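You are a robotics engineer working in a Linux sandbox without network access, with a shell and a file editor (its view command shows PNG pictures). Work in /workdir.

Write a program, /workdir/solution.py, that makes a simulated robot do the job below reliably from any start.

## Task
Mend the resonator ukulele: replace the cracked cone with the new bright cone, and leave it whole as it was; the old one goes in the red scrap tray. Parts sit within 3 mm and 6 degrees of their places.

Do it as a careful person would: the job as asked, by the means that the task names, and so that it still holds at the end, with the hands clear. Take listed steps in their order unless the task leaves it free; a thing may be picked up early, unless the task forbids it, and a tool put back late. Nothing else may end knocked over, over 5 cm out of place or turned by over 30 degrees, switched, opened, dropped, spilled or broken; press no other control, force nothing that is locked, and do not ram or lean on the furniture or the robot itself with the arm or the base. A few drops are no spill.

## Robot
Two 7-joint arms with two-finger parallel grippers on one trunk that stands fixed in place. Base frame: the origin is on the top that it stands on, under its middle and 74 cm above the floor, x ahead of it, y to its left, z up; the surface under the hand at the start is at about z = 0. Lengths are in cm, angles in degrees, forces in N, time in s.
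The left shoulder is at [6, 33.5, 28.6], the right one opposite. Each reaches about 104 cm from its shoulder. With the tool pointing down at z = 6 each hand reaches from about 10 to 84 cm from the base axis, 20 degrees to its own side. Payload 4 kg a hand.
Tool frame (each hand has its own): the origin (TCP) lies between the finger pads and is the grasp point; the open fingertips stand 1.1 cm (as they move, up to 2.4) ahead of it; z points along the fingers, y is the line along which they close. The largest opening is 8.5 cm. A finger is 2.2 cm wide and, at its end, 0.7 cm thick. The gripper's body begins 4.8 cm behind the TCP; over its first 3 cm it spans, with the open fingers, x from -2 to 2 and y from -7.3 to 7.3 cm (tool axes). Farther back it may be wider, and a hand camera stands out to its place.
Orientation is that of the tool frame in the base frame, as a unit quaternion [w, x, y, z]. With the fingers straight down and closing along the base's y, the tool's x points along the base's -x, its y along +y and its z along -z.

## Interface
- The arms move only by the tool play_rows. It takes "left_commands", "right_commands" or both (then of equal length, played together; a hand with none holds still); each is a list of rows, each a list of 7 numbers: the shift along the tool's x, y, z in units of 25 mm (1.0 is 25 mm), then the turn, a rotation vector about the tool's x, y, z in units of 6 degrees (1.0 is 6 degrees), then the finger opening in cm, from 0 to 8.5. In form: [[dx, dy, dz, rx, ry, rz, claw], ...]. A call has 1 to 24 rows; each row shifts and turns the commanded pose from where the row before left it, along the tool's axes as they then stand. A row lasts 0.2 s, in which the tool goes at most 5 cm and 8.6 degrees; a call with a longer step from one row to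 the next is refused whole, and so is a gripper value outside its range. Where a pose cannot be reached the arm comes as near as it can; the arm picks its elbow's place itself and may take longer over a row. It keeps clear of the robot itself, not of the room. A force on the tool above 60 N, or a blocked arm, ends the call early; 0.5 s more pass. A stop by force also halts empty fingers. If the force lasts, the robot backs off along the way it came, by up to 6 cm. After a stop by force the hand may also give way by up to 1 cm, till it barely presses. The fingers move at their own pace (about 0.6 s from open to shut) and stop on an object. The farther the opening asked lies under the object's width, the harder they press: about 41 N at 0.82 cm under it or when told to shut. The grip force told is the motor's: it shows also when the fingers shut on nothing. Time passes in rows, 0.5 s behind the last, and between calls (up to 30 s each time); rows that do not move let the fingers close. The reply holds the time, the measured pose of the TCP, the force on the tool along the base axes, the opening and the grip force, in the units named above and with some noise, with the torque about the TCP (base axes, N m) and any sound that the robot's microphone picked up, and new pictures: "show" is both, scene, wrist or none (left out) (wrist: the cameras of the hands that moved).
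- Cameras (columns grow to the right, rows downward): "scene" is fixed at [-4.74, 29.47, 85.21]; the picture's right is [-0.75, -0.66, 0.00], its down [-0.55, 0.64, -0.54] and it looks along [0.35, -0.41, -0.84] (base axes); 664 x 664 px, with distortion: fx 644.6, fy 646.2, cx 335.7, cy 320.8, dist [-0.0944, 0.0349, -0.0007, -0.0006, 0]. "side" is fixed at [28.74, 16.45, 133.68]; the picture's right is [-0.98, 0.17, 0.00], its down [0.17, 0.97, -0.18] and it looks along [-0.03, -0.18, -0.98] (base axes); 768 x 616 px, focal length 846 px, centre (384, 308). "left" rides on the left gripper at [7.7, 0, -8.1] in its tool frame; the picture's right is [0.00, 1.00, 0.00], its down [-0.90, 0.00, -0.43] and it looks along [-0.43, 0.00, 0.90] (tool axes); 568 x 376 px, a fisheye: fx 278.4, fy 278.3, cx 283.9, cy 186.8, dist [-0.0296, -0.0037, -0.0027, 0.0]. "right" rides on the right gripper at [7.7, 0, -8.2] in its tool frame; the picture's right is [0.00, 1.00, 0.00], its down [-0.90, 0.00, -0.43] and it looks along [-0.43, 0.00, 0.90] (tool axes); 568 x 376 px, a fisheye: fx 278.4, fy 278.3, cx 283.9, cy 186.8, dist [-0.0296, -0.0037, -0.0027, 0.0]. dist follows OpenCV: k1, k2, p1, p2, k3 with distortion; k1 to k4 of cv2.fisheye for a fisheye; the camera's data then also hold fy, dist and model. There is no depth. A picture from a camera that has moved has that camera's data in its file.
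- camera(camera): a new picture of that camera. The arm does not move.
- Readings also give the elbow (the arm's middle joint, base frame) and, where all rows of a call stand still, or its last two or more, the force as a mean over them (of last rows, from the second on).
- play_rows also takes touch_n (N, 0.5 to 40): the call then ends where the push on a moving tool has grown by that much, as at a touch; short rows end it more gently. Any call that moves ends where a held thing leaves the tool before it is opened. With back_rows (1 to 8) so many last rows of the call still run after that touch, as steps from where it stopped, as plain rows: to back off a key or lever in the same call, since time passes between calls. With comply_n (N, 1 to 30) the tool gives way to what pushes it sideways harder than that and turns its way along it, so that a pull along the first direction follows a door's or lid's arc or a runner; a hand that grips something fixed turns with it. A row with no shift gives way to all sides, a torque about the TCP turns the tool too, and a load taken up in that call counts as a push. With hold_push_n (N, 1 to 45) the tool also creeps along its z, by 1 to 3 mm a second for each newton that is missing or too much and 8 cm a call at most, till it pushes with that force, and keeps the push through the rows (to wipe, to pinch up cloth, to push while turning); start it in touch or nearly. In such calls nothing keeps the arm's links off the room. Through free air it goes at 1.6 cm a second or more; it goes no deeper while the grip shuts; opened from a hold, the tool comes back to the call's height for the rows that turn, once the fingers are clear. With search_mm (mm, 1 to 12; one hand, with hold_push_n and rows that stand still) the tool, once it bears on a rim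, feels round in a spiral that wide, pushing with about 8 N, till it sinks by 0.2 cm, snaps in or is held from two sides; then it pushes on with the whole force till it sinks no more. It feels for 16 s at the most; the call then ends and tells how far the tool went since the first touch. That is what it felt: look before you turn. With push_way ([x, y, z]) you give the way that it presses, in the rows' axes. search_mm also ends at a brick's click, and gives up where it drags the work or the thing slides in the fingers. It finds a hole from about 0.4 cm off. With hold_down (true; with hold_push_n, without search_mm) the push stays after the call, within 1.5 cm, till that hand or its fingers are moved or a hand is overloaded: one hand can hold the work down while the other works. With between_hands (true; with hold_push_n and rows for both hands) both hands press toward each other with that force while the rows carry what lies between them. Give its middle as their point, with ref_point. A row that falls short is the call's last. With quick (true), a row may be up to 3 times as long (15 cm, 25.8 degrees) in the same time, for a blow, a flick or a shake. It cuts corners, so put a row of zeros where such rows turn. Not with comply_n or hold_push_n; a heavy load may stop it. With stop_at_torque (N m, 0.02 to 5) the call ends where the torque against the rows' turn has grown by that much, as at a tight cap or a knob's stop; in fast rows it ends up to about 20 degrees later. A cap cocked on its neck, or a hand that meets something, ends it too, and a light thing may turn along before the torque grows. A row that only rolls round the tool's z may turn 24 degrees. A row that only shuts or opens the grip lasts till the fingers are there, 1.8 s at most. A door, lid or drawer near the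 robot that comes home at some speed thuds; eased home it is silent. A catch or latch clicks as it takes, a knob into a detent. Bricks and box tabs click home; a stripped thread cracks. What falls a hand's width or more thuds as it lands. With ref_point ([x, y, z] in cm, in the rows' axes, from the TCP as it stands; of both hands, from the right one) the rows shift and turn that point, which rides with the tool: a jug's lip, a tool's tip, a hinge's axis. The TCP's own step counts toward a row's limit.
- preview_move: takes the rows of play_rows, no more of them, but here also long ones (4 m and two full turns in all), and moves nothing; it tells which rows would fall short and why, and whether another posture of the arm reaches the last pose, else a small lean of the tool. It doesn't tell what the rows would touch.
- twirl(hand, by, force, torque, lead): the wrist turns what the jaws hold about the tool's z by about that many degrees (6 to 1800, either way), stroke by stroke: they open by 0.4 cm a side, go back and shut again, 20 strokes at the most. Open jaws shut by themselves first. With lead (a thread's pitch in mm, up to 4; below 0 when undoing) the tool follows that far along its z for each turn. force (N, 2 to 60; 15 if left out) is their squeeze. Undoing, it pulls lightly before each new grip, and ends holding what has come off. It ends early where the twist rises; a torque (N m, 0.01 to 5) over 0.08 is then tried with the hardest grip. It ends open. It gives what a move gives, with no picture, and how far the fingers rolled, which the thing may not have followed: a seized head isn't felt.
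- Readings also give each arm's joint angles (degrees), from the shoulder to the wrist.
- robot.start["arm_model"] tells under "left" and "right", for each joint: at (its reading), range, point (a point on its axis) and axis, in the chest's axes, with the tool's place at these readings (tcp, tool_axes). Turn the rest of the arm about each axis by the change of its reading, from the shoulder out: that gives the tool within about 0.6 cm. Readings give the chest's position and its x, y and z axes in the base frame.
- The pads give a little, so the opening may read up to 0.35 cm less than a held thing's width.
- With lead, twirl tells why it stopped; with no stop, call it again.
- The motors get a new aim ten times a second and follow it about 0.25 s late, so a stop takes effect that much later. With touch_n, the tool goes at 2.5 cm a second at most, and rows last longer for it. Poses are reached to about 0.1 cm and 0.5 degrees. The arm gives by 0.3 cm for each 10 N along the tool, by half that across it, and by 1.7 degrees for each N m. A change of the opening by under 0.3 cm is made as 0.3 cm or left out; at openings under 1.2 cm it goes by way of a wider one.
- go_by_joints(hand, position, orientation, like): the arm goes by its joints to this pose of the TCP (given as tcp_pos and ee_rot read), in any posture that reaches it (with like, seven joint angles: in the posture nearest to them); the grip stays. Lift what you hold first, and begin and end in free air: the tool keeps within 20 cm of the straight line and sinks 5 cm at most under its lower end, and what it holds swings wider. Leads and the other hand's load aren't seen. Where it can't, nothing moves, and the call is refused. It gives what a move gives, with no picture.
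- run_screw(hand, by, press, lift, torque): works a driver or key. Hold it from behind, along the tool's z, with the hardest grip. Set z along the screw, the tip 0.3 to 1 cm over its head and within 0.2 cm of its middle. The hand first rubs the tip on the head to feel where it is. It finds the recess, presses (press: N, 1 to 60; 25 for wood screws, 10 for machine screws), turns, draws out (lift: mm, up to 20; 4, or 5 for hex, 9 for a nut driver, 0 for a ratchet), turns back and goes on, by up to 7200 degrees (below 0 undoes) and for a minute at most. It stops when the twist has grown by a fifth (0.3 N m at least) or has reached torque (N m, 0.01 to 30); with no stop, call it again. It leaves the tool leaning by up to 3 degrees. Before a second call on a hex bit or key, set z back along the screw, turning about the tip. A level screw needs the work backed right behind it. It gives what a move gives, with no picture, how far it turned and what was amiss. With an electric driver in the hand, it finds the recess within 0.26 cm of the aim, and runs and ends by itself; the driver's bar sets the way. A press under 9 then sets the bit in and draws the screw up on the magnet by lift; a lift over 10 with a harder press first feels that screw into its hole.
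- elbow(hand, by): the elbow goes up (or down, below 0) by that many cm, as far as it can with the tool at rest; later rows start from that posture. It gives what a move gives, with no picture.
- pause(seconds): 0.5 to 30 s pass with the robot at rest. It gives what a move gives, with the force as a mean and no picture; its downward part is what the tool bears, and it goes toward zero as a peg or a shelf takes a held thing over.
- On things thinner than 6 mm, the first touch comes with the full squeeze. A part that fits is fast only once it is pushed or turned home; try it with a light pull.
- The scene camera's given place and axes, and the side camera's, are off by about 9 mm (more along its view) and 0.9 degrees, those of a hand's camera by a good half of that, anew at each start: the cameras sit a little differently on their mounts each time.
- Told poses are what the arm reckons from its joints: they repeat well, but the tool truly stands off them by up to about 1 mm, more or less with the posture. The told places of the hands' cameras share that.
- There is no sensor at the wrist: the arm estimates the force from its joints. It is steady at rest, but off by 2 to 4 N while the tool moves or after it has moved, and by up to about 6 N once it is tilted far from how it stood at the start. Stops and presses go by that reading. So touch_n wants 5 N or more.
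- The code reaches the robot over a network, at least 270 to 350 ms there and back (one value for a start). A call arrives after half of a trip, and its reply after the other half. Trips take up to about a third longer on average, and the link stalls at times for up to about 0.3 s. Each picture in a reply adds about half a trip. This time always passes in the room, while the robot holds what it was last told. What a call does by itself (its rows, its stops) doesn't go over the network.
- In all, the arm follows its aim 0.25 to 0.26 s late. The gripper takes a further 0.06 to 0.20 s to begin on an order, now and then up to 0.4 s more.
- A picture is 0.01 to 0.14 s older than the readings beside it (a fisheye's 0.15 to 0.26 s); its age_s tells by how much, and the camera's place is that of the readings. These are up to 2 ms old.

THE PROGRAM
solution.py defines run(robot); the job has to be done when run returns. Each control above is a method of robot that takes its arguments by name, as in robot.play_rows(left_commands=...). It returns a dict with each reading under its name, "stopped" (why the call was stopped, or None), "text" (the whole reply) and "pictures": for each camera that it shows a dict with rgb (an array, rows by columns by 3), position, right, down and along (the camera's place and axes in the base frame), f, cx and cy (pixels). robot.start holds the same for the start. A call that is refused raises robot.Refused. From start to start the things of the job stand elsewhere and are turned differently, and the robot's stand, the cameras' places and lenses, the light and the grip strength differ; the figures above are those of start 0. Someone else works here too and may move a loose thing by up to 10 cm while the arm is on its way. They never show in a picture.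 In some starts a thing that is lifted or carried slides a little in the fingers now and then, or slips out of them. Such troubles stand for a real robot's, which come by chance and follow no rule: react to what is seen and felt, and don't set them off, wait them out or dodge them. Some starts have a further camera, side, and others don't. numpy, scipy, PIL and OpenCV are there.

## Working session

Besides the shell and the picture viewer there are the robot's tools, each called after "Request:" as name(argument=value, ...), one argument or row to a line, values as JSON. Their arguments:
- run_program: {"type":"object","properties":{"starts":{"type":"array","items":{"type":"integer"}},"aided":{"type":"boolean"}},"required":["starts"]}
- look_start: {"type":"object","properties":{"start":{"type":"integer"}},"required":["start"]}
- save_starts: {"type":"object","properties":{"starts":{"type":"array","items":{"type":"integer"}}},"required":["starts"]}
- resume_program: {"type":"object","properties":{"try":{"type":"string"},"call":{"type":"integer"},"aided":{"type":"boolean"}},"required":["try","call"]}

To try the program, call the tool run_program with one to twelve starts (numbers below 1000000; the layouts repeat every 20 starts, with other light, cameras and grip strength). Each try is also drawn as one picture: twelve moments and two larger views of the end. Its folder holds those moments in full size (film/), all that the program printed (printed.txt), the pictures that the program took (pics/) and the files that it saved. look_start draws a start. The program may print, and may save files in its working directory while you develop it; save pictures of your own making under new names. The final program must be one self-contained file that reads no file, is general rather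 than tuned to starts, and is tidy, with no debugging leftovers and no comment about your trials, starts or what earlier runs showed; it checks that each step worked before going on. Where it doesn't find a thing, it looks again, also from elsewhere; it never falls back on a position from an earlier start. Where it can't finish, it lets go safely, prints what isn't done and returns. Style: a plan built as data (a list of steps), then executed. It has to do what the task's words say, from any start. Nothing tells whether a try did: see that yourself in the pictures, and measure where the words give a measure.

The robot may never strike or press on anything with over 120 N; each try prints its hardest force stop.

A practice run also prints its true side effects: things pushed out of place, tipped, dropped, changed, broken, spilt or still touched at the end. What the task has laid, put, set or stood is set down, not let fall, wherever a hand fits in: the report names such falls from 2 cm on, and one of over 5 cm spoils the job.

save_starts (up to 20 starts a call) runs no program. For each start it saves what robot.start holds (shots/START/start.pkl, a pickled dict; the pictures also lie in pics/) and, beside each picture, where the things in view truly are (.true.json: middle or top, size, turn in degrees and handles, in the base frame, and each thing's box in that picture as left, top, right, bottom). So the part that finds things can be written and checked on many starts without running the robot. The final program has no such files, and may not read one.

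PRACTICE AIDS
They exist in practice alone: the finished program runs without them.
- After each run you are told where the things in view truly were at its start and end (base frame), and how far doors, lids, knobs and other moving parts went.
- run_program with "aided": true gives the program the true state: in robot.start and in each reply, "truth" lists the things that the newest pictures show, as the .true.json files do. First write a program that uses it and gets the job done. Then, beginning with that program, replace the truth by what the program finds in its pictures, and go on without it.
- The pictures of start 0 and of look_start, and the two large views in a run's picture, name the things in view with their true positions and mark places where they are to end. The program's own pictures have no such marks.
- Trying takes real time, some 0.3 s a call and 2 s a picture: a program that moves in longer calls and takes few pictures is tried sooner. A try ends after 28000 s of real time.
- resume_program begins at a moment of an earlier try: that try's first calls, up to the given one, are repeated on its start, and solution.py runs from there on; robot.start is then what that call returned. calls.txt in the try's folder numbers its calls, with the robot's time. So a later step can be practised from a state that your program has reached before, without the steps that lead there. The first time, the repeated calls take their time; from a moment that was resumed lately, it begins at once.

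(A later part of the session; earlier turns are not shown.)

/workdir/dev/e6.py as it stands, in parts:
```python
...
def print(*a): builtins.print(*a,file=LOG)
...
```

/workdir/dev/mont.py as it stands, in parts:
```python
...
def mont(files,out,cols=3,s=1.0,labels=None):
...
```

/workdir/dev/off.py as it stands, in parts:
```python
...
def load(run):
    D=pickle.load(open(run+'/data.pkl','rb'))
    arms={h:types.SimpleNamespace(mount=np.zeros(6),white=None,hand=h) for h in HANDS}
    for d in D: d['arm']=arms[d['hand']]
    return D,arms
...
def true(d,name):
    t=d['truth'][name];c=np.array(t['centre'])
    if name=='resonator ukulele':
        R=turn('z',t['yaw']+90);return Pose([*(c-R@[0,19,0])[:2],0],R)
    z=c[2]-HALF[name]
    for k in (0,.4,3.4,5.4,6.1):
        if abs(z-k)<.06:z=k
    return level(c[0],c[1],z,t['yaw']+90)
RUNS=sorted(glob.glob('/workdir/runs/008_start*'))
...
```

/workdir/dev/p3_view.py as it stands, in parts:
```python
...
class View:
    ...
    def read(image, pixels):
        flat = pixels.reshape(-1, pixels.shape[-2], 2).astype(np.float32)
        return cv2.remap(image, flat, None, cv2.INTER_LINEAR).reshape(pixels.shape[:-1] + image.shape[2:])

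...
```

```bash
cd /workdir && cat dev/p2_arm.py dev/e6.py dev/off.py
```

```text
# ------------------------------------------------------------------------------------- arms

# Corners of the open gripper and its camera, in the tool frame.
HAND_OUTLINE = np.array([[0, 0, 2.4], [0, 7.3, -5], [0, -7.3, -5], [0, 5, 1], [0, -5, 1], [10, 0, -8]], float)
# Upper arm leaning back and hand high: the whole top is then free for the other arm.
REST_JOINTS = np.array([0.0, -18.0, -15.0, 68.0, 0.0, 115.0, 150.0])


class Chain:
    """Kinematics of one arm, from the model that the robot tells."""

    def __init__(self, start, hand):
        model = start["arm_model"][hand]
        chest = Pose(start["chest position"], np.array(start["chest axes"]).T)
        self.at, self.range = np.array(model["at"]), np.array(model["range"])
        self.points, self.axes = chest(model["point"]), unit(np.array(model["axis"]) @ chest.R.T)
        self.tool = chest * Pose(model["tcp"], Rotation.from_quat(np.roll(start[hand + "_ee_rot"], -1)).as_matrix())
        self.shoulder = self.points[1]

    def forward(self, joints):
        """For rows of joint angles: tool positions, tool rotations, joint points and joint axes."""
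        joints = np.atleast_2d(joints)
        R, t = np.tile(np.eye(3), (len(joints), 1, 1)), np.zeros((len(joints), 3))
        points, axes = [], []
        for point, axis, angle in zip(self.points, self.axes, np.radians(joints - self.at).T):
            points.append(R @ point + t)
            axes.append(R @ axis)
            R = R @ Rotation.from_rotvec(np.outer(angle, axis)).as_matrix()
            t = points[-1] - R @ point
        return R @ self.tool.p + t, R @ self.tool.R, np.stack(points, 1), np.stack(axes, 1)

    def pose(self, joints):
        p, R, _, _ = self.forward(joints)
        return Pose(p[0], R[0])

    def bearing(self, p):
        return np.degrees(np.arctan2(p[1] - self.shoulder[1], p[0] - self.shoulder[0]))

    def solve(self, tool, spare=6.0):
        """The elbow-up posture that reaches the pose with some degrees to spare, or None."""
        joints = np.array([self.bearing(tool.p - 25 * tool.R[:, 2]) * self.axes[0, 2], 30, 0, 90, 0, 60, 0])
        joints[6] = self.axes[0, 2] * (hand_yaw(tool) - hand_yaw(self.pose(joints)))
        for _ in range(40):
            p, R, points, axes = (a[0] for a in self.forward(joints))
            miss = np.r_[tool.p - p, 20 * Rotation.from_matrix(tool.R @ R.T).as_rotvec()]
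            if np.linalg.norm(miss) < 0.02:
                joints = wrap(joints)
                free = (joints > self.range[:, 0] + spare) & (joints < self.range[:, 1] - spare)
                return joints if free.all() and joints[3] > 20 else None
            J = np.vstack([np.cross(axes, p - points).T, 20 * axes.T]) * [1, 1, 0.2, 1, 1, 1, 1]
            step = np.degrees(J.T @ np.linalg.solve(J @ J.T + 4 * np.eye(6), miss)) * [1, 1, 0.2, 1, 1, 1, 1]
            joints = joints + step * min(1.0, 20 / np.abs(step).max())
        return None

    def outline(self, joints):
        """Elbow, wrist and the hand's corners for rows of joint angles."""
        p, R, points, _ = self.forward(joints)
        return np.concatenate([points[:, [3, 5]], p[:, None] + HAND_OUTLINE @ R.transpose(0, 2, 1)], 1)

    def route(self, start, goal):
        """Postures from start to goal that stay inboard, high and off the trunk.

        Nothing is known of the walls, so the arm goes no farther out, ahead or down than its own
        shoulder line or than the two ends of the way show to be free.
        """
        side = np.sign(self.shoulder[1])
        ends = self.outline([start, goal])
        out = np.maximum((ends[..., 1] * side).max(0), abs(self.shoulder[1]) + 1.0) + 0.3
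        out[2:] = max(out[2:].max(), abs(self.shoulder[1]) + 5.0)
        ahead, low = max(ends[..., 0].max() + 2.0, self.shoulder[0] + 42.0), min(ends[..., 2].min() - 0.5, 30.0)

        def cost(way):
            steps = np.vstack([np.linspace(a, b, 20) for a, b in zip(way, way[1:])])
            pts = self.outline(steps)
            near_post = np.minimum(14.0 - pts[..., 0], 24.0 - pts[..., 1] * side)
            excess = (pts[..., 1] * side - out, pts[..., 0] - ahead, low - pts[..., 2],
                      near_post - max(near_post[0].max(), near_post[-1].max(), 0.0))
            return sum(max(e.max(), 0.0) for e in excess), np.abs(np.diff(way, axis=0)).max(1).sum()

        if cost([start, goal])[0] == 0:
            return [start, goal]
        # With the upper arm upright the first and third joints can unwind against each other.
        upright = [np.array([q[0], 0, wrap(q[0] - 20), 75, 0, 105, q[6]]) for q in (start, goal)]
        best = min(np.linspace(start, goal, 4), np.array([start, *upright, goal]), key=cost)
        excess, length = cost(best)
        random = np.random.default_rng(0)
        for attempt in range(2000):
            way = best.copy()
            way[1:3] += random.normal(0, random.choice([3, 10, 30]), (2, 7)) * (random.random((2, 7)) < 0.4)
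            way[1:3] = np.clip(way[1:3], self.range[:, 0] + 5, self.range[:, 1] - 5)
            e, l = cost(way)
            if 200 * e + l < 200 * excess + length:
                best, excess, length = way, e, l
            if excess == 0 and attempt > 200:
                break
        if excess > 0.5:
            raise Trouble("no safe way for the arm")
        return list(best)


class Arm:
    """One arm: straight moves by rows, long moves by joints, the jaws and the camera."""

    def __init__(self, rig, hand):
        self.rig, self.robot, self.hand = rig, rig.robot, hand
        self.chain = Chain(rig.robot.start, hand)
        self.aim = self.tool            # the pose that the robot was last told
        self.opening = min(self.read("grip_width"), 8.5)
        self.mount = np.zeros(6)        # how the camera truly sits against its told place
        self.holding = None

    def read(self, name):
        return self.rig.reply[f"{self.hand}_{name}"]

    @property
    def tool(self):
        return Pose(self.read("tcp_pos"), Rotation.from_quat(np.roll(self.read("ee_rot"), -1)).as_matrix())

    @property
    def joints(self):
        return np.array(self.read("joint angles"), float)

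    def play(self, rows, **options):
        rows = [[float(v) for v in row] for row in rows]
        self.rig.reply = self.robot.play_rows(**{self.hand + "_commands": rows}, **options)
        return self.rig.reply["stopped"]

    def move(self, goal, step=3.0, touch=None, spin=None):
        """Go straight to the goal, turning by spin about the vertical; True if a touch ended it."""
        start = self.aim
        if spin is None:
            spin = wrap(hand_yaw(goal) - hand_yaw(start))
        rest = Rotation.from_matrix((turn("z", spin) @ start.R).T @ goal.R).as_rotvec()
        swing = abs(spin) + np.degrees(np.linalg.norm(rest))
        count = int(np.ceil(max(np.linalg.norm(goal.p - start.p) / step, swing / 7.0, 1.0)))
        way = [Pose(start.p + s * (goal.p - start.p),
                    turn("z", s * spin) @ start.R @ Rotation.from_rotvec(s * rest).as_matrix())
               for s in np.linspace(0, 1, count + 1)]
        steps = [a.inverse() * b for a, b in zip(way, way[1:])]
        rows = [[*s.p / 2.5, *Rotation.from_matrix(s.R).as_rotvec(degrees=True) / 6, self.opening] for s in steps]
        for first in range(0, count, 24):
            stopped = self.play(rows[first:first + 24], **({"touch_n": touch} if touch else {}))
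            self.aim = way[min(first + 24, count)]
            distance, angle = self.tool.gap(self.aim)
            if stopped or distance > 0.8 or angle > 3:
                self.aim = self.tool
                self.check_hold()
                if stopped and touch and "force" in stopped:
                    return True
                raise Trouble(f"the {self.hand} hand did not get there: {stopped or 'it fell short'}")
        # The told pose is known only through the readings, which scatter a little round it.
        seen = self.aim.inverse() * self.tool
        self.aim = self.aim.nudged(0.5 * np.r_[seen.p, Rotation.from_matrix(seen.R).as_rotvec()])
        self.check_hold()
        return False

    def glide(self, goal, step=3.0):
        """A straight move that turns the way round which the wrist allows."""
        joints = self.chain.solve(goal)
        spin = wrap(hand_yaw(goal) - hand_yaw(self.aim))
        if joints is not None:
            roll = (joints[6] - self.joints[6]) * self.chain.axes[0, 2]
            wanted = roll + self.chain.bearing(goal.p) - self.chain.bearing(self.aim.p)
            spin += 360 * np.round((wanted - spin) / 360)
        self.move(goal, step, spin=spin)

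    def rise(self, z):
        if self.aim.p[2] < z - 0.1:
            self.move(self.aim.at_height(z), step=1.5)

    def swing(self, joints):
        """Go to a posture by the joints, in short hops so that the arm keeps to the planned way."""
        way = self.chain.route(self.joints, joints)
        for a, b in zip(way, way[1:]):
            hops = int(np.ceil(np.abs((b - a) * [1, 1, 1, 1, 1, 1, 0.5]).max() / 45))
            for like in np.linspace(a, b, hops + 1)[1:]:
                goal = self.chain.pose(like)
                self.rig.reply = self.robot.go_by_joints(
                    hand=self.hand, position=goal.p.tolist(), like=like.tolist(),
                    orientation=np.roll(Rotation.from_matrix(goal.R).as_quat(), 1).tolist())
                self.aim = self.tool
                if self.rig.reply["stopped"]:
                    raise Trouble(f"the {self.hand} arm was stopped: {self.rig.reply['stopped']}")

    def jaws(self, opening):
        if abs(opening - self.opening) > 0.05:
            self.opening = opening
            self.play([[0, 0, 0, 0, 0, 0, opening]])
        return self.read("grip_width")

    def check_hold(self):
        if self.holding and abs(self.read("grip_width") - self.holding.width) > 0.3:
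            part, self.holding = self.holding, None
            raise Dropped(f"the {part.name} left the fingers")

    def look(self):
        return View(self.robot.camera(camera=self.hand)["pictures"][self.hand], self.mount)

import pickle, builtins
LOG=open('log.txt','w',buffering=1)
def print(*a): builtins.print(*a,file=LOG)
DATA=[]
class View:
    def __init__(self, pic, mount): self.pic = pic
Part = namedtuple('Part', 'name width gripz open half')
COVER = Part('cover plate', 1.8, 4.5, 4.0, 1.95)
BISC = Part('bridge biscuit', 0.41, 3.8, 3.0, 1.1)
OLD = Part('cracked cone', 3.81, 4.5, 6.0, 1.55)
NEW = Part('bright cone', 3.81, 4.5, 6.0, 1.55)
class Spy:
    def __init__(s, robot): s.r = robot; s.start = robot.start; s.Refused = robot.Refused; s.T = {}; s.note(robot.start)
    def note(s, r):
        for t in r.get('truth', []):
            if 'centre' in t: s.T[t['name']] = t
    def __getattr__(s, n):
        def f(**kw):
            r = getattr(s.r, n)(**kw); s.note(r)
            extra = [l for l in r['text'].split('\n') if not l.startswith(('left', 'right', 'chest', 't:', 'taken'))]
            if extra and 'changed by as much' not in extra[0]: print('   TEXT', n, extra)
            return r
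        return f
class Rig:
    def __init__(s, robot):
        s.robot = robot; s.reply = robot.start
        s.arms = {h: Arm(s, h) for h in HANDS}
def run(robot):
    spy = Spy(robot); rig = Rig(spy); L, R = rig.arms['left'], rig.arms['right']
    def look(a, tag):
        v = a.look(); DATA.append(dict(tag=tag, hand=a.hand, pic=v.pic, tool=(a.tool.p, a.tool.R), width=a.read('grip_width'), truth=dict(spy.T)))
    def tp(name):
        return np.array(spy.T[name]['centre'])
    def inhand(a, part, tag):
        t = spy.T[part.name]; d = a.tool.inverse()(np.array(t['centre']))
        print('  inhand', tag, part.name, np.round(d, 2), round(wrap(t['yaw'] + 90 - hand_yaw(a.tool))), t['tilt'], a.read('grip_width'), rig.reply['t'])
    def pick(a, part, yaw=None):
        for attempt in range(3):
            c = tp(part.name); y = wrap(spy.T[part.name]['yaw'] + 90) if yaw is None else yaw
            g = hand_down(c + [0, 0, part.gripz - part.half], y)
            a.rise(14.5); a.jaws(part.open); a.glide(g.at_height(max(14.5, g.p[2] + 8))); look(a, 'hover ' + part.name)
            for dz in (4, 2.5, 0):
                a.move(g.shifted([0, 0, dz]), 1.5)
                if dz == 2.5: look(a, 'low ' + part.name)
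                if np.linalg.norm(tp(part.name) - c) > 0.3:
                    print('MOVED', part.name, c, tp(part.name), spy.T[part.name]['yaw'], 'at dz', dz); break
            else: break
        print('grip', part.name, a.jaws(0)); a.holding = part; inhand(a, part, 'shut')
        a.move(g.shifted([0, 0, 1]), .4); inhand(a, part, 'up1')
        a.move(g.at_height(14.5), 1.5); inhand(a, part, 'up'); look(a, 'lifted ' + part.name)
    def put(a, part, xy, z, yaw, via=None):
        if via is not None: a.glide(hand_down([*via, 14.5], yaw)); inhand(a, part, 'via')
        a.glide(hand_down([*xy, 14.5], yaw)); inhand(a, part, 'over')
        a.move(hand_down([*xy, min(14, z + part.gripz + (4.2 if z == 3.4 else 2))], yaw), 1.0); inhand(a, part, 'low'); look(a, 'held ' + part.name)
        d = tp(part.name)[:2] - xy
        if np.linalg.norm(d) > 0.12: xy = xy - d; a.move(hand_down([*xy, a.aim.p[2]], yaw))
        t = a.move(hand_down([*xy, z + part.gripz - .5], yaw), 0.2, touch=6)
        print('put', part.name, t, round(a.tool.p[2] - z - part.gripz, 2)); inhand(a, part, 'down')
        a.holding = None; a.jaws(part.open); a.rise(max(14.5, a.aim.p[2] + 4)); look(a, 'laid ' + part.name)
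    def calibrate(a, W):
        s = 1 if a is L else -1
        for dx, dy, z, yaw in [(0, 0, 20, 0), (-2, -7, 15, 0), (-5, 4, 17, 45), (0, -1, 14.5, 90)]:
            a.glide(hand_down([W[0] + dx, W[1] + s * dy, z], s * yaw)); look(a, 'cal')
    try:
        if R.aim.p[1] < -30: R.move(Pose([R.aim.p[0], -30, R.aim.p[2]], R.aim.R))
        L.swing(REST_JOINTS); R.swing(R.chain.solve(hand_down([27, -5, 33], 0))); look(R, 'survey')
        W = tp('cover plate')[:2]
        calibrate(R, W); R.glide(hand_down([*W, 25], 0)); R.swing(REST_JOINTS)
        L.swing(L.chain.solve(hand_down([46, 36, 33], 35))); look(L, 'survey')
        L.glide(hand_down([34, 18, 33], 0)); look(L, 'survey')
        L.glide(hand_down([24, -5, 33], 0)); look(L, 'survey')
        calibrate(L, W)
        C = W + [15, 44]; B = W + [-15.5, -3]
        pick(L, COVER); put(L, COVER, C, 0, 35, W + [0, 36]); L.move(hand_down([*(W + [0, 36]), 14.5], 35))
        pick(L, BISC); put(L, BISC, B, 0, 0)
        L.glide(hand_down([*(tp('red scrap tray')[:2] + [-2, 6]), 16], -35)); look(L, 'tray')
        pick(L, OLD); put(L, OLD, tp('red scrap tray')[:2], 0.4, -35)
        L.glide(hand_down([*W, 20], 0)); L.swing(REST_JOINTS)
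        R.swing(R.chain.solve(hand_down([*W, 20], 0))); look(R, 'well'); R.move(hand_down([*W, 12], 0)); look(R, 'well')
        pick(R, NEW, 0); put(R, NEW, tp('resonator ukulele')[:2] - [0, 19], 3.4, 0); R.rise(22); R.swing(REST_JOINTS)
        L.swing(L.chain.solve(hand_down([*W, 20], 0))); look(L, 'cup'); L.move(hand_down([*W, 12], 0)); look(L, 'cup')
        pick(L, BISC); put(L, BISC, tp(NEW.name)[:2], 6.1, 0)
        L.glide(hand_down([*(W + [0, 36]), 14.5], 35)); look(L, 'via')
        pick(L, COVER); put(L, COVER, tp('resonator ukulele')[:2] - [0, 19], 5.4, 0, W + [0, 36])
        L.rise(25); print('DONE')
    except Trouble as e:
        print('TROUBLE', e, rig.reply['stopped'], L.tool.p, R.tool.p)
        spy.pause(seconds=1); look(L, 'trouble'); look(R, 'trouble')
    pickle.dump(DATA, open('data.pkl', 'wb'))
    print({k: (t['centre'], t['yaw'], t['tilt']) for k, t in spy.T.items() if k in (COVER.name, BISC.name, OLD.name, NEW.name)})
import sys,pickle,glob,types,time
sys.path.insert(0,'/workdir/dev')
from mont import mont
from functools import cached_property
from scipy.optimize import least_squares
PARTS=['p1_head.py','p2_things.py','p3_view.py']
for f in PARTS: exec(open('/workdir/dev/'+f).read())
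np.set_printoptions(precision=2,suppress=True,linewidth=170)
def load(run):
    D=pickle.load(open(run+'/data.pkl','rb'))
    arms={h:types.SimpleNamespace(mount=np.zeros(6),white=None,hand=h) for h in HANDS}
    for d in D: d['arm']=arms[d['hand']]
    return D,arms
def view(d,uk=None):
    a=d['arm'];a.tool=Pose(*d['tool']);a.width=d['width']
    return View(d['pic'],a,uk)
HALF={'cover plate':1.95,'bridge biscuit':1.1,'cracked cone':1.55,'bright cone':1.55,'red scrap tray':1.0}
def true(d,name):
    t=d['truth'][name];c=np.array(t['centre'])
    if name=='resonator ukulele':
        R=turn('z',t['yaw']+90);return Pose([*(c-R@[0,19,0])[:2],0],R)
    z=c[2]-HALF[name]
    for k in (0,.4,3.4,5.4,6.1):
        if abs(z-k)<.06:z=k
    return level(c[0],c[1],z,t['yaw']+90)
RUNS=sorted(glob.glob('/workdir/runs/008_start*'))
def circ(r,z,n=40,a0=0,a1=360):
    a=np.radians(np.linspace(a0,a1,n,endpoint=False));return np.c_[r*np.cos(a),r*np.sin(a),np.full(n,z)]
def calibrated(run):
    mounts=pickle.load(open('/workdir/tmp/mounts.pkl','rb'));D,arms=load(run)
    for h in HANDS:
        arms[h].mount=mounts[run,h];cs=[]
        for d in [d for d in D if d['tag']=='cal' and d['hand']==h]:
            v=view(d);cs.append(v.read(v.raw,v.project(true(d,'cover plate')(circ(7.7,.85)))))
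        cs=np.vstack(cs);m=np.median(cs[cs.max(1)<235],0);arms[h].white=m/m.max()*255
    return D
def plan(v,P,xr,yr,z,res,grid=1,gam=1):
    X,Y=np.meshgrid(np.arange(*xr,res),np.arange(*yr,res),indexing='ij')
    im=v.read(v.raw,v.project(P(np.stack([X,Y,np.full_like(X,z)],-1))))[...,::-1]
    im=np.clip(255*(im/255)**gam,0,255).astype(np.uint8).copy()
    for x in np.arange(np.ceil(xr[0]/grid)*grid,xr[1],grid):
        for y in np.arange(np.ceil(yr[0]/grid)*grid,yr[1],grid):
            cv2.circle(im,(int(round((y-yr[0])/res)),int(round((x-xr[0])/res))),2 if (x%5==0 and y%5==0) else 0,(0,255,255),-1)
    return im

TH={'cover plate':COVER,'bridge biscuit':BISCUIT,'cracked cone':CRACKED,'bright cone':BRIGHT,'red scrap tray':TRAY,'resonator ukulele':UKULELE}
def draw(v,thing,pose,im=None,s=1):
    if im is None: im=cv2.resize(np.clip(v.raw,0,255).astype(np.uint8)[...,::-1],None,fx=s,fy=s,interpolation=cv2.INTER_CUBIC)
    E=np.vstack(thing.outlines);m=match_edges(v,E,pose,3.0)
    pts=pose(E[:,:3]);sight=v.camera.p-pts;uv=v.project(pts)
    seen=((sight*(E[:,3:6]@pose.R.T)).sum(1)*(sight*(E[:,6:9]@pose.R.T)).sum(1)<0)&v.shows(pts,uv)
    for p in uv[seen]: cv2.circle(im,tuple(np.round((p+.5)*s-.5).astype(int).tolist()),1,(0,0,255),-1)
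    for p in m.pixels: cv2.circle(im,tuple(np.round((p+.5)*s-.5).astype(int).tolist()),1,(0,255,0),-1)
    return im
```

```bash
cd /workdir && cat tmp/t1.py; echo ------; cat tmp/t7.py; echo -----; cat dev/mont.py; echo ----; cat tmp/o0.txt | head -70; ls shots/0 shots/0/pics; cat shots/0/pics/*scene.true.json | head -c 3000
```

```text
PARTS=['p1_head.py','p3_view.py']
exec(open('dev/off.py').read())
base=[(4.0,0),(4.7,5),(4.7,-5),(5.4,0),(5.4,9),(5.4,-9),(6.1,4),(6.1,-4),(6.8,0)]
def dots(b):
    return np.array([[r*np.cos(np.radians(22.5+45*k+a)),r*np.sin(np.radians(22.5+45*k+a)),z] for k in range(8) for r,a,z in b])
B0=np.array([(r,a,1.28-0.223*(r-5.4)) for r,a in base]);M=dots(B0)
mounts={};allm=[]
for run in RUNS:
    D,arms=load(run)
    for h in HANDS:
        view([d for d in D if d['hand']==h and d['tag']=='survey'][-1])
        ds=[d for d in D if d['tag']=='cal' and d['hand']==h];V=[view(d) for d in ds];P=true(ds[0],'cover plate')
        def match(x,tol):
            out=[]
            for v in V:
                uv=v.project(level(x[6],x[7],5.4,x[8])(M),v.told.nudged(x[:6]));dd=np.linalg.norm(uv[:,None]-v.spots[None],axis=2);ok=dd.min(1)<tol
                out.append((np.nonzero(ok)[0],v.spots[dd.argmin(1)[ok]]))
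            return out
        def res(x,m): return np.concatenate([(v.project(level(x[6],x[7],5.4,x[8])(M[i]),v.told.nudged(x[:6]))-s).ravel() for v,(i,s) in zip(V,m)]+[x[:6]/[1,1,1,.02,.02,.02]*.2])
        xs=[np.r_[a,b,c,0,0,0,P.p[:2],0] for a in np.arange(-1.2,1.3,.2) for b in np.arange(-1.2,1.3,.2) for c in (-.5,0,.5)]
        x=max(xs,key=lambda x:sum(len(i) for i,_ in match(x,3)))
        for tol in (5,4,3,3,2,1.5):
            m=match(x,tol);s=least_squares(res,x,args=(m,),loss='soft_l1',f_scale=.4);x=s.x
        print(run[-8:],h,[len(i) for i,_ in m],round(np.sqrt((s.fun**2).mean()),2),x[:3],np.degrees(x[3:6]),x[6:8]-P.p[:2],round(x[8],2),arms[h].white)
        mounts[run,h]=x[:6]; allm.append((V,m,x))
pickle.dump(mounts,open('tmp/mounts.pkl','wb'))
def r2(b):
    M=dots(b.reshape(9,3));return np.concatenate([(v.project(level(x[6],x[7],5.4,x[8])(M[i]),v.told.nudged(x[:6]))-s).ravel() for V,m,x in allm for v,(i,s) in zip(V,m)])
s=least_squares(r2,B0.ravel(),loss='soft_l1',f_scale=.4);np.set_printoptions(precision=3);print(s.x.reshape(9,3))
------
exec(open('dev/off.py').read())
from collections import defaultdict
R=defaultdict(list);rng=np.random.default_rng(0);t0=time.time();Q=defaultdict(list)
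for run in RUNS[int(sys.argv[1])::2]:
    D=calibrated(run)
    for k,d in enumerate(D):
        if d['tag'].split()[0] in('held','lifted','low') or d['tag']=='cal' and k%3 or rng.random()<.5 and d['tag']!='survey': continue
        U=true(d,'resonator ukulele')
        for n,th in TH.items():
            v=view(d,None if n=='resonator ukulele' else U);T=true(d,n)
            covered=np.linalg.norm(true(d,'cover plate').p[:2]-U.p[:2])<2
            if d['truth'][n]['tilt']>100: continue
            pts=T(circ(th.radius,1.2));uv=v.project(pts);vis=v.shows(pts,uv).mean()
            if np.linalg.norm(T.p[:2]-U.p[:2])<2 and n!='cover plate': vis=0 if covered else v.shows(T(circ(2,3)),v.project(T(circ(2,3)))).mean()
            off=np.linalg.norm(T.p[:2]-v.camera.p[:2])/(v.camera.p[2]-T.p[2])
            if n=='resonator ukulele' and covered: th=WHOLE_UKULELE
            g=level(*(d['tool'][0][:2]),0,rng.uniform(0,360));t1=time.time()
            P=find([v],th,g,40);dt=time.time()-t1
            cls='clear' if vis>.8 and off<1.1 else 'poor'
            if P is None: res='none'
            else:
                e=np.linalg.norm(P.p[:2]-T.p[:2]);ye=abs(wrap(P.yaw-T.yaw,th.period)) if th.period else 0
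                res='ok' if e<1 and P.tilt<8 and ye<6 else 'rough' if e<3 else 'WRONG'
            R[n,cls].append(res)
            if cls=='clear': Q[th.name+str(covered and n[0]=='r')].append(shares([v],th,fit([v],th,T)))
            if res=='WRONG' or cls=='clear' and res!='ok':
                print(run[-8:],k,d['tag'],n,cls,res,None if P is None else (P.p,round(P.tilt),np.round(shares([v],th,P),2)),T.p,np.round(shares([v],th,fit([v],th,T)),2),round(dt,1))
for k,a in sorted(R.items()): print(k,{r:a.count(r) for r in set(a)})
print(time.time()-t0)
for k,a in Q.items(): print(k,np.min(a,0),np.median(a,0))
-----
import sys,cv2,numpy as np
def mont(files,out,cols=3,s=1.0,labels=None):
    ims=[]
    for k,f in enumerate(files):
        im=cv2.imread(f) if isinstance(f,str) else f.copy()
        if s!=1: im=cv2.resize(im,None,fx=s,fy=s,interpolation=cv2.INTER_CUBIC if s>1 else cv2.INTER_AREA)
        lab=labels[k] if labels else (f.split('/')[-1][:-4] if isinstance(f,str) else str(k))
        cv2.putText(im,lab,(5,18),0,0.55,(0,255,255),1,cv2.LINE_AA)
        ims.append(im)
    H=max(i.shape[0] for i in ims);W=max(i.shape[1] for i in ims)
    ims=[cv2.copyMakeBorder(i,0,H-i.shape[0],0,W-i.shape[1],0) for i in ims]
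    while len(ims)%cols: ims.append(np.zeros_like(ims[0]))
    cv2.imwrite(out,np.vstack([np.hstack(ims[j:j+cols]) for j in range(0,len(ims),cols)]))
if __name__=='__main__':
    mont(sys.argv[4:],sys.argv[1],int(sys.argv[2]),float(sys.argv[3]))
----
_start12 6 survey bright cone clear none None [27.3 16.5  0. ] [0.98 0.38 1.   0.98 1.  ] 0.3
_start12 21 laid bridge biscuit cracked cone poor WRONG (array([44.91, -4.92, -0.07]), 2, array([0.89, 0.48, 0.76, 0.67, 0.9 ])) [39.8 -4.5  3.4] [0.88 0.88 0.76 0.66 0.77] 0.3
_start12 22 tray resonator ukulele clear none None [39.8 -4.5  0. ] [0.89 0.33 0.94 0.83 0.5  0.5 ] 0.4
_start12 34 laid bright cone bright cone clear none None [39.8 -4.4  3.4] [0.86 0.84 0.82 0.92 1.  ] 0.3
_start12 34 laid bright cone resonator ukulele clear none None [39.8 -4.5  0. ] [0.95 0.95 0.62 0.99 1.   0.88] 0.4
_start12 35 cup resonator ukulele clear none None [39.8 -4.5  0. ] [0.98 0.97 0.53 1.   0.67 0.97] 0.4
_start12 37 hover bridge biscuit bright cone poor WRONG (array([43.59, -6.12, -0.49]), 14, array([0.89, 0.35, 0.69, 0.73, 1.  ])) [39.8 -4.4  3.4] [0.88 0.88 0.6  0.66 0.86] 0.3
_start12 40 trouble resonator ukulele clear none None [39.8 -4.5  0. ] [0.49 0.18 0.65 0.93 0.   0.25] 0.4
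_start21 17 hover bridge biscuit bridge biscuit clear none None [39.8 -9.5  6.1] [0.51 0.94 1.   1.   1.  ] 0.4
_start21 17 hover bridge biscuit cracked cone clear none None [39.8 -9.5  3.4] [0.93 0.27 0.99 0.88 0.25] 0.3
_start21 17 hover bridge biscuit resonator ukulele clear none None [39.8 -9.5  0. ] [0.98 0.94 0.64 0.93 0.68 0.91] 0.4
_start21 22 tray resonator ukulele clear none None [39.8 -9.5  0. ] [0.87 0.33 0.89 0.84 0.5  0.5 ] 0.4
_start21 27 laid cracked cone resonator ukulele clear none None [39.8 -9.5  0. ] [0.96 0.33 0.8  0.77 0.5  0.5 ] 0.3
_start21 34 laid bright cone bright cone clear none None [39.8 -9.4  3.4] [0.86 0.81 0.27 0.93 0.95] 0.3
_start27 16 laid cover plate cover plate clear none None [54.8 39.4  0. ] [0.97 0.78 0.26 0.99 0.99 0.99 1.  ] 0.7
_start27 21 laid bridge biscuit cracked cone poor WRONG (array([42.9 , -4.87,  1.24]), 1, array([0.89, 0.5 , 0.75, 0.69, 0.9 ])) [39.8 -4.5  3.4] [0.89 0.88 0.75 0.69 0.81] 0.3
_start27 22 tray resonator ukulele clear none None [39.8 -4.5  0. ] [0.88 0.6  0.85 0.97 0.24 0.5 ] 0.3
_start27 27 laid cracked cone resonator ukulele clear none None [39.8 -4.5  0. ] [0.96 0.33 0.75 0.85 0.5  0.5 ] 0.3
_start27 28 well resonator ukulele clear none None [39.8 -4.5  0. ] [0.98 0.97 0.6  1.   0.71 0.95] 0.4
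_start27 29 well resonator ukulele clear none None [39.8 -4.5  0. ] [0.98 0.94 0.62 0.99 0.88 0.83] 0.3
_start27 34 laid bright cone resonator ukulele clear none None [39.8 -4.5  0. ] [0.97 0.95 0.52 0.99 0.97 0.87] 0.3
_start27 36 cup bright cone clear none None [39.8 -4.5  3.4] [0.94 0.86 0.6  0.88 1.  ] 0.3
_start27 36 cup resonator ukulele clear none None [39.8 -4.5  0. ] [0.97 0.96 0.6  0.97 0.95 0.82] 0.3
_start27 43 hover cover plate cover plate clear none None [54.8 39.4  0. ] [0.97 0.78 0.16 0.99 0.99 0.99 1.  ] 0.6
_start30 21 laid bridge biscuit cracked cone poor WRONG (array([ 23.33, -10.11,   7.16]), 5, array([0.94, 0.5 , 0.48, 0.77, 0.85])) [29.8 -9.5  3.4] [0.83 0.75 0.72 0.6  0.72] 0.3
_start30 22 tray bridge biscuit clear none None [ 14.3 -12.5   0. ] [0.88 0.52 0.   0.95 0.31] 0.3
_start30 22 tray resonator ukulele clear none None [29.8 -9.5  0. ] [0.95 0.33 0.9  0.91 0.24 0.24] 0.3
_start30 36 cup bright cone clear WRONG (array([41.49, 28.73,  3.44]), 0, array([0.91, 0.38, 0.82, 0.9 , 0.55])) [29.8 -9.5  3.4] [0.91 0.81 0.63 0.88 1.  ] 0.3
_start30 37 hover bridge biscuit bright cone poor WRONG (array([ 35.25, -10.06,  -0.31]), 1, array([0.86, 0.55, 0.76, 0.66, 0.76])) [29.8 -9.5  3.4] [0.85 0.33 0.63 0.62 0.66] 0.3
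_start35 6 survey red scrap tray poor WRONG (array([ 31.5 , -24.45,   0.  ]), 0, array([0.69, 0.75, 0.71])) [ 31.3 -28.    0. ] [0.88 1.   0.99] 0.3
('bridge biscuit', 'clear') {'ok': 7, 'none': 2}
('bridge biscuit', 'poor') {'none': 56, 'ok': 3}
('bright cone', 'clear') {'ok': 22, 'WRONG': 1, 'none': 4}
('bright cone', 'poor') {'none': 24, 'ok': 16, 'WRONG': 2}
('cover plate', 'clear') {'ok': 27, 'none': 2}
('cover plate', 'poor') {'none': 34, 'ok': 6}
('cracked cone', 'clear') {'ok': 12, 'none': 1}
('cracked cone', 'poor') {'none': 41, 'ok': 12, 'WRONG': 3}
('red scrap tray', 'clear') {'ok': 23}
('red scrap tray', 'poor') {'none': 21, 'ok': 24, 'WRONG': 1}
('resonator ukulele', 'clear') {'none': 14, 'ok': 6}
('resonator ukulele', 'poor') {'ok': 31, 'none': 18}
135.38298320770264
cover plateFalse [0.86 0.48 0.16 0.52 0.86 0.71 0.86] [0.97 0.78 0.77 0.8  1.   0.93 1.  ]
bright coneFalse [0.8  0.38 0.27 0.73 0.95] [0.98 0.68 1.   0.96 1.  ]
red trayTrue [0.66 0.97 0.92] [0.86 1.   1.  ]
biscuitFalse [0.51 0.52 0.   0.95 0.31] [0.88 0.85 1.   1.   1.  ]
cracked coneFalse [0.93 0.27 0.76 0.79 0.25] [0.98 0.89 0.93 0.98 0.99]
ukuleleFalse [0.49 0.18 0.52 0.77 0.   0.24] [0.96 0.93 0.64 0.97 0.8  0.83]
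red trayFalse [0.72 0.98 0.94] [0.91 0.99 0.96]
shots/0:
pics
start.pkl

shots/0/pics:
000_left.json
000_left.png
000_left.true.json
000_right.json
000_right.png
000_right.true.json
000_scene.json
000_scene.png
000_scene.true.json
000_side.json
000_side.png
000_side.true.json
{"time_s": 0.0, "things": [{"name": "bright cone", "centre": [27.3, 16.5, 1.6], "size": [15.1, 15.1, 3.1], "yaw": -90.0, "tilt": 0, "foot_top_z": [0.0, 3.1], "box": [167, 415, 278, 521]}, {"name": "bridge biscuit", "centre": [39.8, -4.5, 7.2], "size": [4.4, 4.4, 2.2], "yaw": -90.0, "tilt": 0, "foot_top_z": [6.1, 8.3], "box": [246, 279, 275, 307]}, {"name": "cover plate", "centre": [39.8, -4.5, 7.4], "size": [17.2, 17.2, 3.9], "yaw": -90.0, "tilt": 0, "foot_top_z": [5.4, 9.3], "box": [204, 251, 319, 347]}, {"name": "cracked cone", "centre": [39.8, -4.5, 5.0], "size": [15.1, 15.1, 3.1], "yaw": -90.0, "tilt": 0, "foot_top_z": [3.4, 6.5], "box": [242, 277, 280, 308]}, {"name": "red scrap tray", "top": [31.3, -28.0, 0.4], "size": [17.6, 17.6], "yaw": 90.0}, {"name": "resonator ukulele", "centre": [39.8, 14.5, 3.5], "size": [58.6, 20.6, 7.0], "yaw": -90.0, "tilt": 0, "foot_top_z": [0.0, 7.0], "box": [66, 243, 331, 474]}, {"name": "ukulele leaflet", "centre": [62.6, 2.9, 13.3], "size": [42.0, 19.3, 26.5], "yaw": -91.0, "tilt": 0, "foot_top_z": [0.0, 26.5], "box": [-15, 57, 267, 390]}, {"name": "red scrap tray", "centre": [31.3, -28.0, 1.0], "size": [18.5, 18.5, 2.0], "yaw": -90.0, "tilt": 0, "foot_top_z": [0.0, 2.0], "box": [325, 193, 478, 320]}]}
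```

View /workdir/start0/pics/000_scene.png

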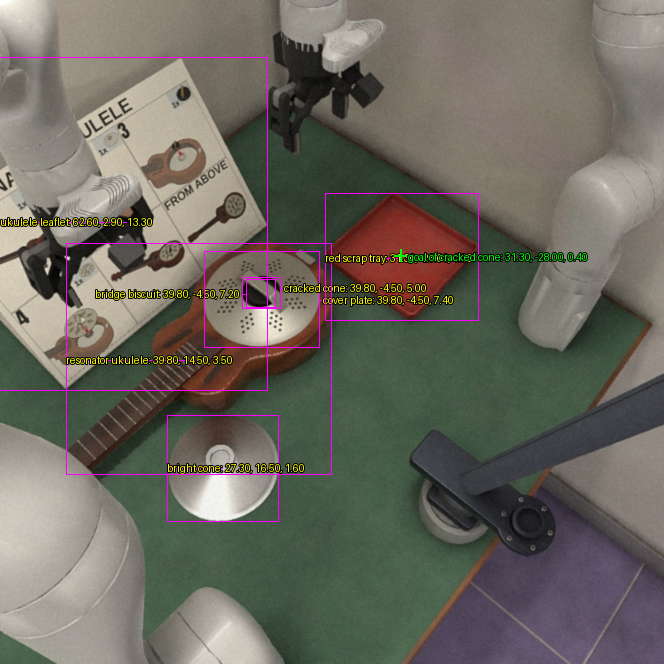

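View /workdir/start0/pics/000_side.png

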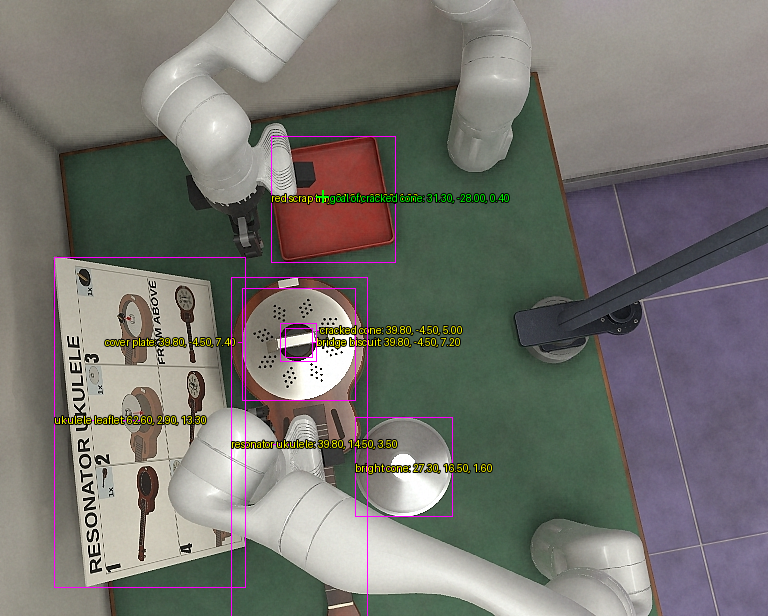

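```bash
cd /workdir && cat > tmp/v1.py <<'E'
exec(open('dev/off.py').read())
ims=[];lab=[]
for run in [RUNS[0],RUNS[5],RUNS[9]]:
    D,arms=load(run)
    for k,d in enumerate(D):
        if d['tag']=='survey': ims.append(d['pic']['rgb'][...,::-1].copy());lab.append(f"{run[-7:]} {k} {d['hand']}")
mont(ims,'tmp/a.png',4,0.85,lab)
E
python3 tmp/v1.py; python3 - <<'E'
import pickle
for s in range(20):
    st=pickle.load(open(f'/workdir/shots/{s}/start.pkl','rb'))
    import json,glob
    T={}
    for f in glob.glob(f'/workdir/shots/{s}/pics/*.true.json'):
        for t in json.load(open(f))['things']:
            if 'centre' in t:T[t['name']]=t
    print(s,[round(x) for x in st['left_tcp_pos']],[round(x) for x in st['right_tcp_pos']],list(st['pictures']),{k[:12]:(t['centre'][:2],t['yaw']) for k,t in T.items() if k not in('bridge biscuit','cracked cone','resonator ukulele')})
E
```

```text
0 [44, 14, 27] [42, -19, 27] ['scene', 'right', 'left', 'side'] {'bright cone': ([27.3, 16.5], -90.0), 'cover plate': ([39.8, -4.5], -90.0), 'ukulele leaf': ([62.6, 2.9], -91.0), 'red scrap tr': ([31.3, -28.0], -90.0)}
1 [37, 9, 37] [53, -39, 29] ['scene', 'right', 'left', 'side'] {'bright cone': ([27.3, 11.5], -90.0), 'cover plate': ([39.8, -9.5], -90.0), 'red scrap tr': ([31.3, -33.0], -90.0), 'ukulele leaf': ([61.7, 3.9], -89.0)}
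2 [46, 3, 37] [38, -26, 36] ['scene', 'right', 'left', 'side'] {'bright cone': ([22.3, 11.5], -90.0), 'cover plate': ([34.8, -9.5], -90.0), 'ukulele leaf': ([57.0, -2.8], -89.0), 'red scrap tr': ([26.3, -33.0], -90.0)}
3 [37, 8, 36] [41, -21, 36] ['scene', 'right', 'left', 'side'] {'bright cone': ([27.3, 16.5], -90.0), 'cover plate': ([39.8, -4.5], -90.0), 'red scrap tr': ([31.3, -28.0], -90.0), 'ukulele leaf': ([62.4, -1.4], -91.0)}
4 [43, 15, 36] [45, -31, 30] ['scene', 'right', 'left', 'side'] {'bright cone': ([27.3, 16.5], -90.0), 'cover plate': ([39.8, -4.5], -90.0), 'red scrap tr': ([31.3, -28.0], -90.0), 'ukulele leaf': ([62.4, -0.4], -93.0)}
5 [45, 12, 30] [42, -19, 33] ['scene', 'right', 'left', 'side'] {'bright cone': ([27.3, 16.5], -90.0), 'cover plate': ([39.8, -4.5], -90.0), 'ukulele leaf': ([62.4, 3.5], -90.0), 'red scrap tr': ([31.3, -28.0], -90.0)}
6 [44, 14, 32] [38, -26, 31] ['scene', 'right', 'left', 'side'] {'bright cone': ([17.3, 16.5], -90.0), 'cover plate': ([29.8, -4.5], -90.0), 'ukulele leaf': ([53.2, 2.0], -91.0), 'red scrap tr': ([21.3, -28.0], -90.0)}
7 [45, 9, 27] [41, -20, 33] ['scene', 'right', 'left', 'side'] {'bright cone': ([27.3, 16.5], -90.0), 'cover plate': ([39.8, -4.5], -90.0), 'ukulele leaf': ([61.5, -10.4], -90.0), 'red scrap tr': ([31.3, -28.0], -90.0)}
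8 [36, 10, 37] [40, -23, 35] ['scene', 'right', 'left', 'side'] {'bright cone': ([27.3, 16.5], -90.0), 'cover plate': ([39.8, -4.5], -90.0), 'red scrap tr': ([31.3, -28.0], -90.0), 'ukulele leaf': ([62.0, -4.0], -89.0)}
9 [37, 8, 34] [50, -38, 36] ['scene', 'right', 'left', 'side'] {'bright cone': ([22.3, 11.5], -90.0), 'cover plate': ([34.8, -9.5], -90.0), 'ukulele leaf': ([57.2, -2.3], -92.0), 'red scrap tr': ([26.3, -33.0], -90.0)}
10 [46, 6, 37] [42, -42, 28] ['scene', 'right', 'left', 'side'] {'bright cone': ([17.3, 11.5], -90.0), 'cover plate': ([29.8, -9.5], -90.0), 'ukulele leaf': ([53.3, -1.6], -91.0), 'red scrap tr': ([21.3, -33.0], -90.0)}
11 [43, 16, 31] [41, -20, 32] ['scene', 'right', 'left', 'side'] {'bright cone': ([17.3, 16.5], -90.0), 'cover plate': ([29.8, -4.5], -90.0), 'ukulele leaf': ([52.8, -7.4], -91.0), 'red scrap tr': ([21.3, -28.0], -90.0)}
12 [42, 18, 30] [40, -22, 30] ['scene', 'right', 'left', 'side'] {'bright cone': ([27.3, 16.5], -90.0), 'cover plate': ([39.8, -4.5], -90.0), 'red scrap tr': ([31.3, -28.0], -90.0), 'ukulele leaf': ([62.4, 2.2], -89.0)}
13 [54, 6, 29] [37, -27, 34] ['scene', 'right', 'left', 'side'] {'bright cone': ([27.3, 11.5], -90.0), 'cover plate': ([39.8, -9.5], -90.0), 'ukulele leaf': ([62.0, -2.8], -92.0), 'red scrap tr': ([31.3, -33.0], -90.0)}
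14 [45, 10, 28] [51, -35, 29] ['scene', 'right', 'left', 'side'] {'bright cone': ([22.3, 11.5], -90.0), 'cover plate': ([34.8, -9.5], -90.0), 'ukulele leaf': ([58.1, 0.6], -90.0), 'red scrap tr': ([26.3, -33.0], -90.0)}
15 [37, 9, 35] [42, -19, 28] ['scene', 'right', 'left', 'side'] {'bright cone': ([27.3, 16.5], -90.0), 'cover plate': ([39.8, -4.5], -90.0), 'red scrap tr': ([31.3, -28.0], -90.0), 'ukulele leaf': ([63.0, -1.4], -91.0)}
16 [44, 12, 29] [39, -25, 31] ['scene', 'right', 'left', 'side'] {'bright cone': ([27.3, 16.5], -90.0), 'cover plate': ([39.8, -4.5], -90.0), 'ukulele leaf': ([62.1, 4.4], -90.0), 'red scrap tr': ([31.3, -28.0], -90.0)}
17 [43, 16, 26] [40, -23, 31] ['scene', 'right', 'left', 'side'] {'bright cone': ([27.3, 16.5], -90.0), 'cover plate': ([39.8, -4.5], -90.0), 'ukulele leaf': ([62.1, 0.9], -88.0), 'red scrap tr': ([31.3, -28.0], -90.0)}
18 [43, 17, 31] [40, -23, 35] ['scene', 'right', 'left', 'side'] {'bright cone': ([27.3, 16.5], -90.0), 'cover plate': ([39.8, -4.5], -90.0), 'ukulele leaf': ([63.7, 2.0], -90.0), 'red scrap tr': ([31.3, -28.0], -90.0)}
19 [43, 17, 29] [40, -23, 30] ['scene', 'right', 'left', 'side'] {'bright cone': ([27.3, 16.5], -90.0), 'cover plate': ([39.8, -4.5], -90.0), 'red scrap tr': ([31.3, -28.0], -90.0), 'ukulele leaf': ([63.7, 2.0], -90.0)}
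```

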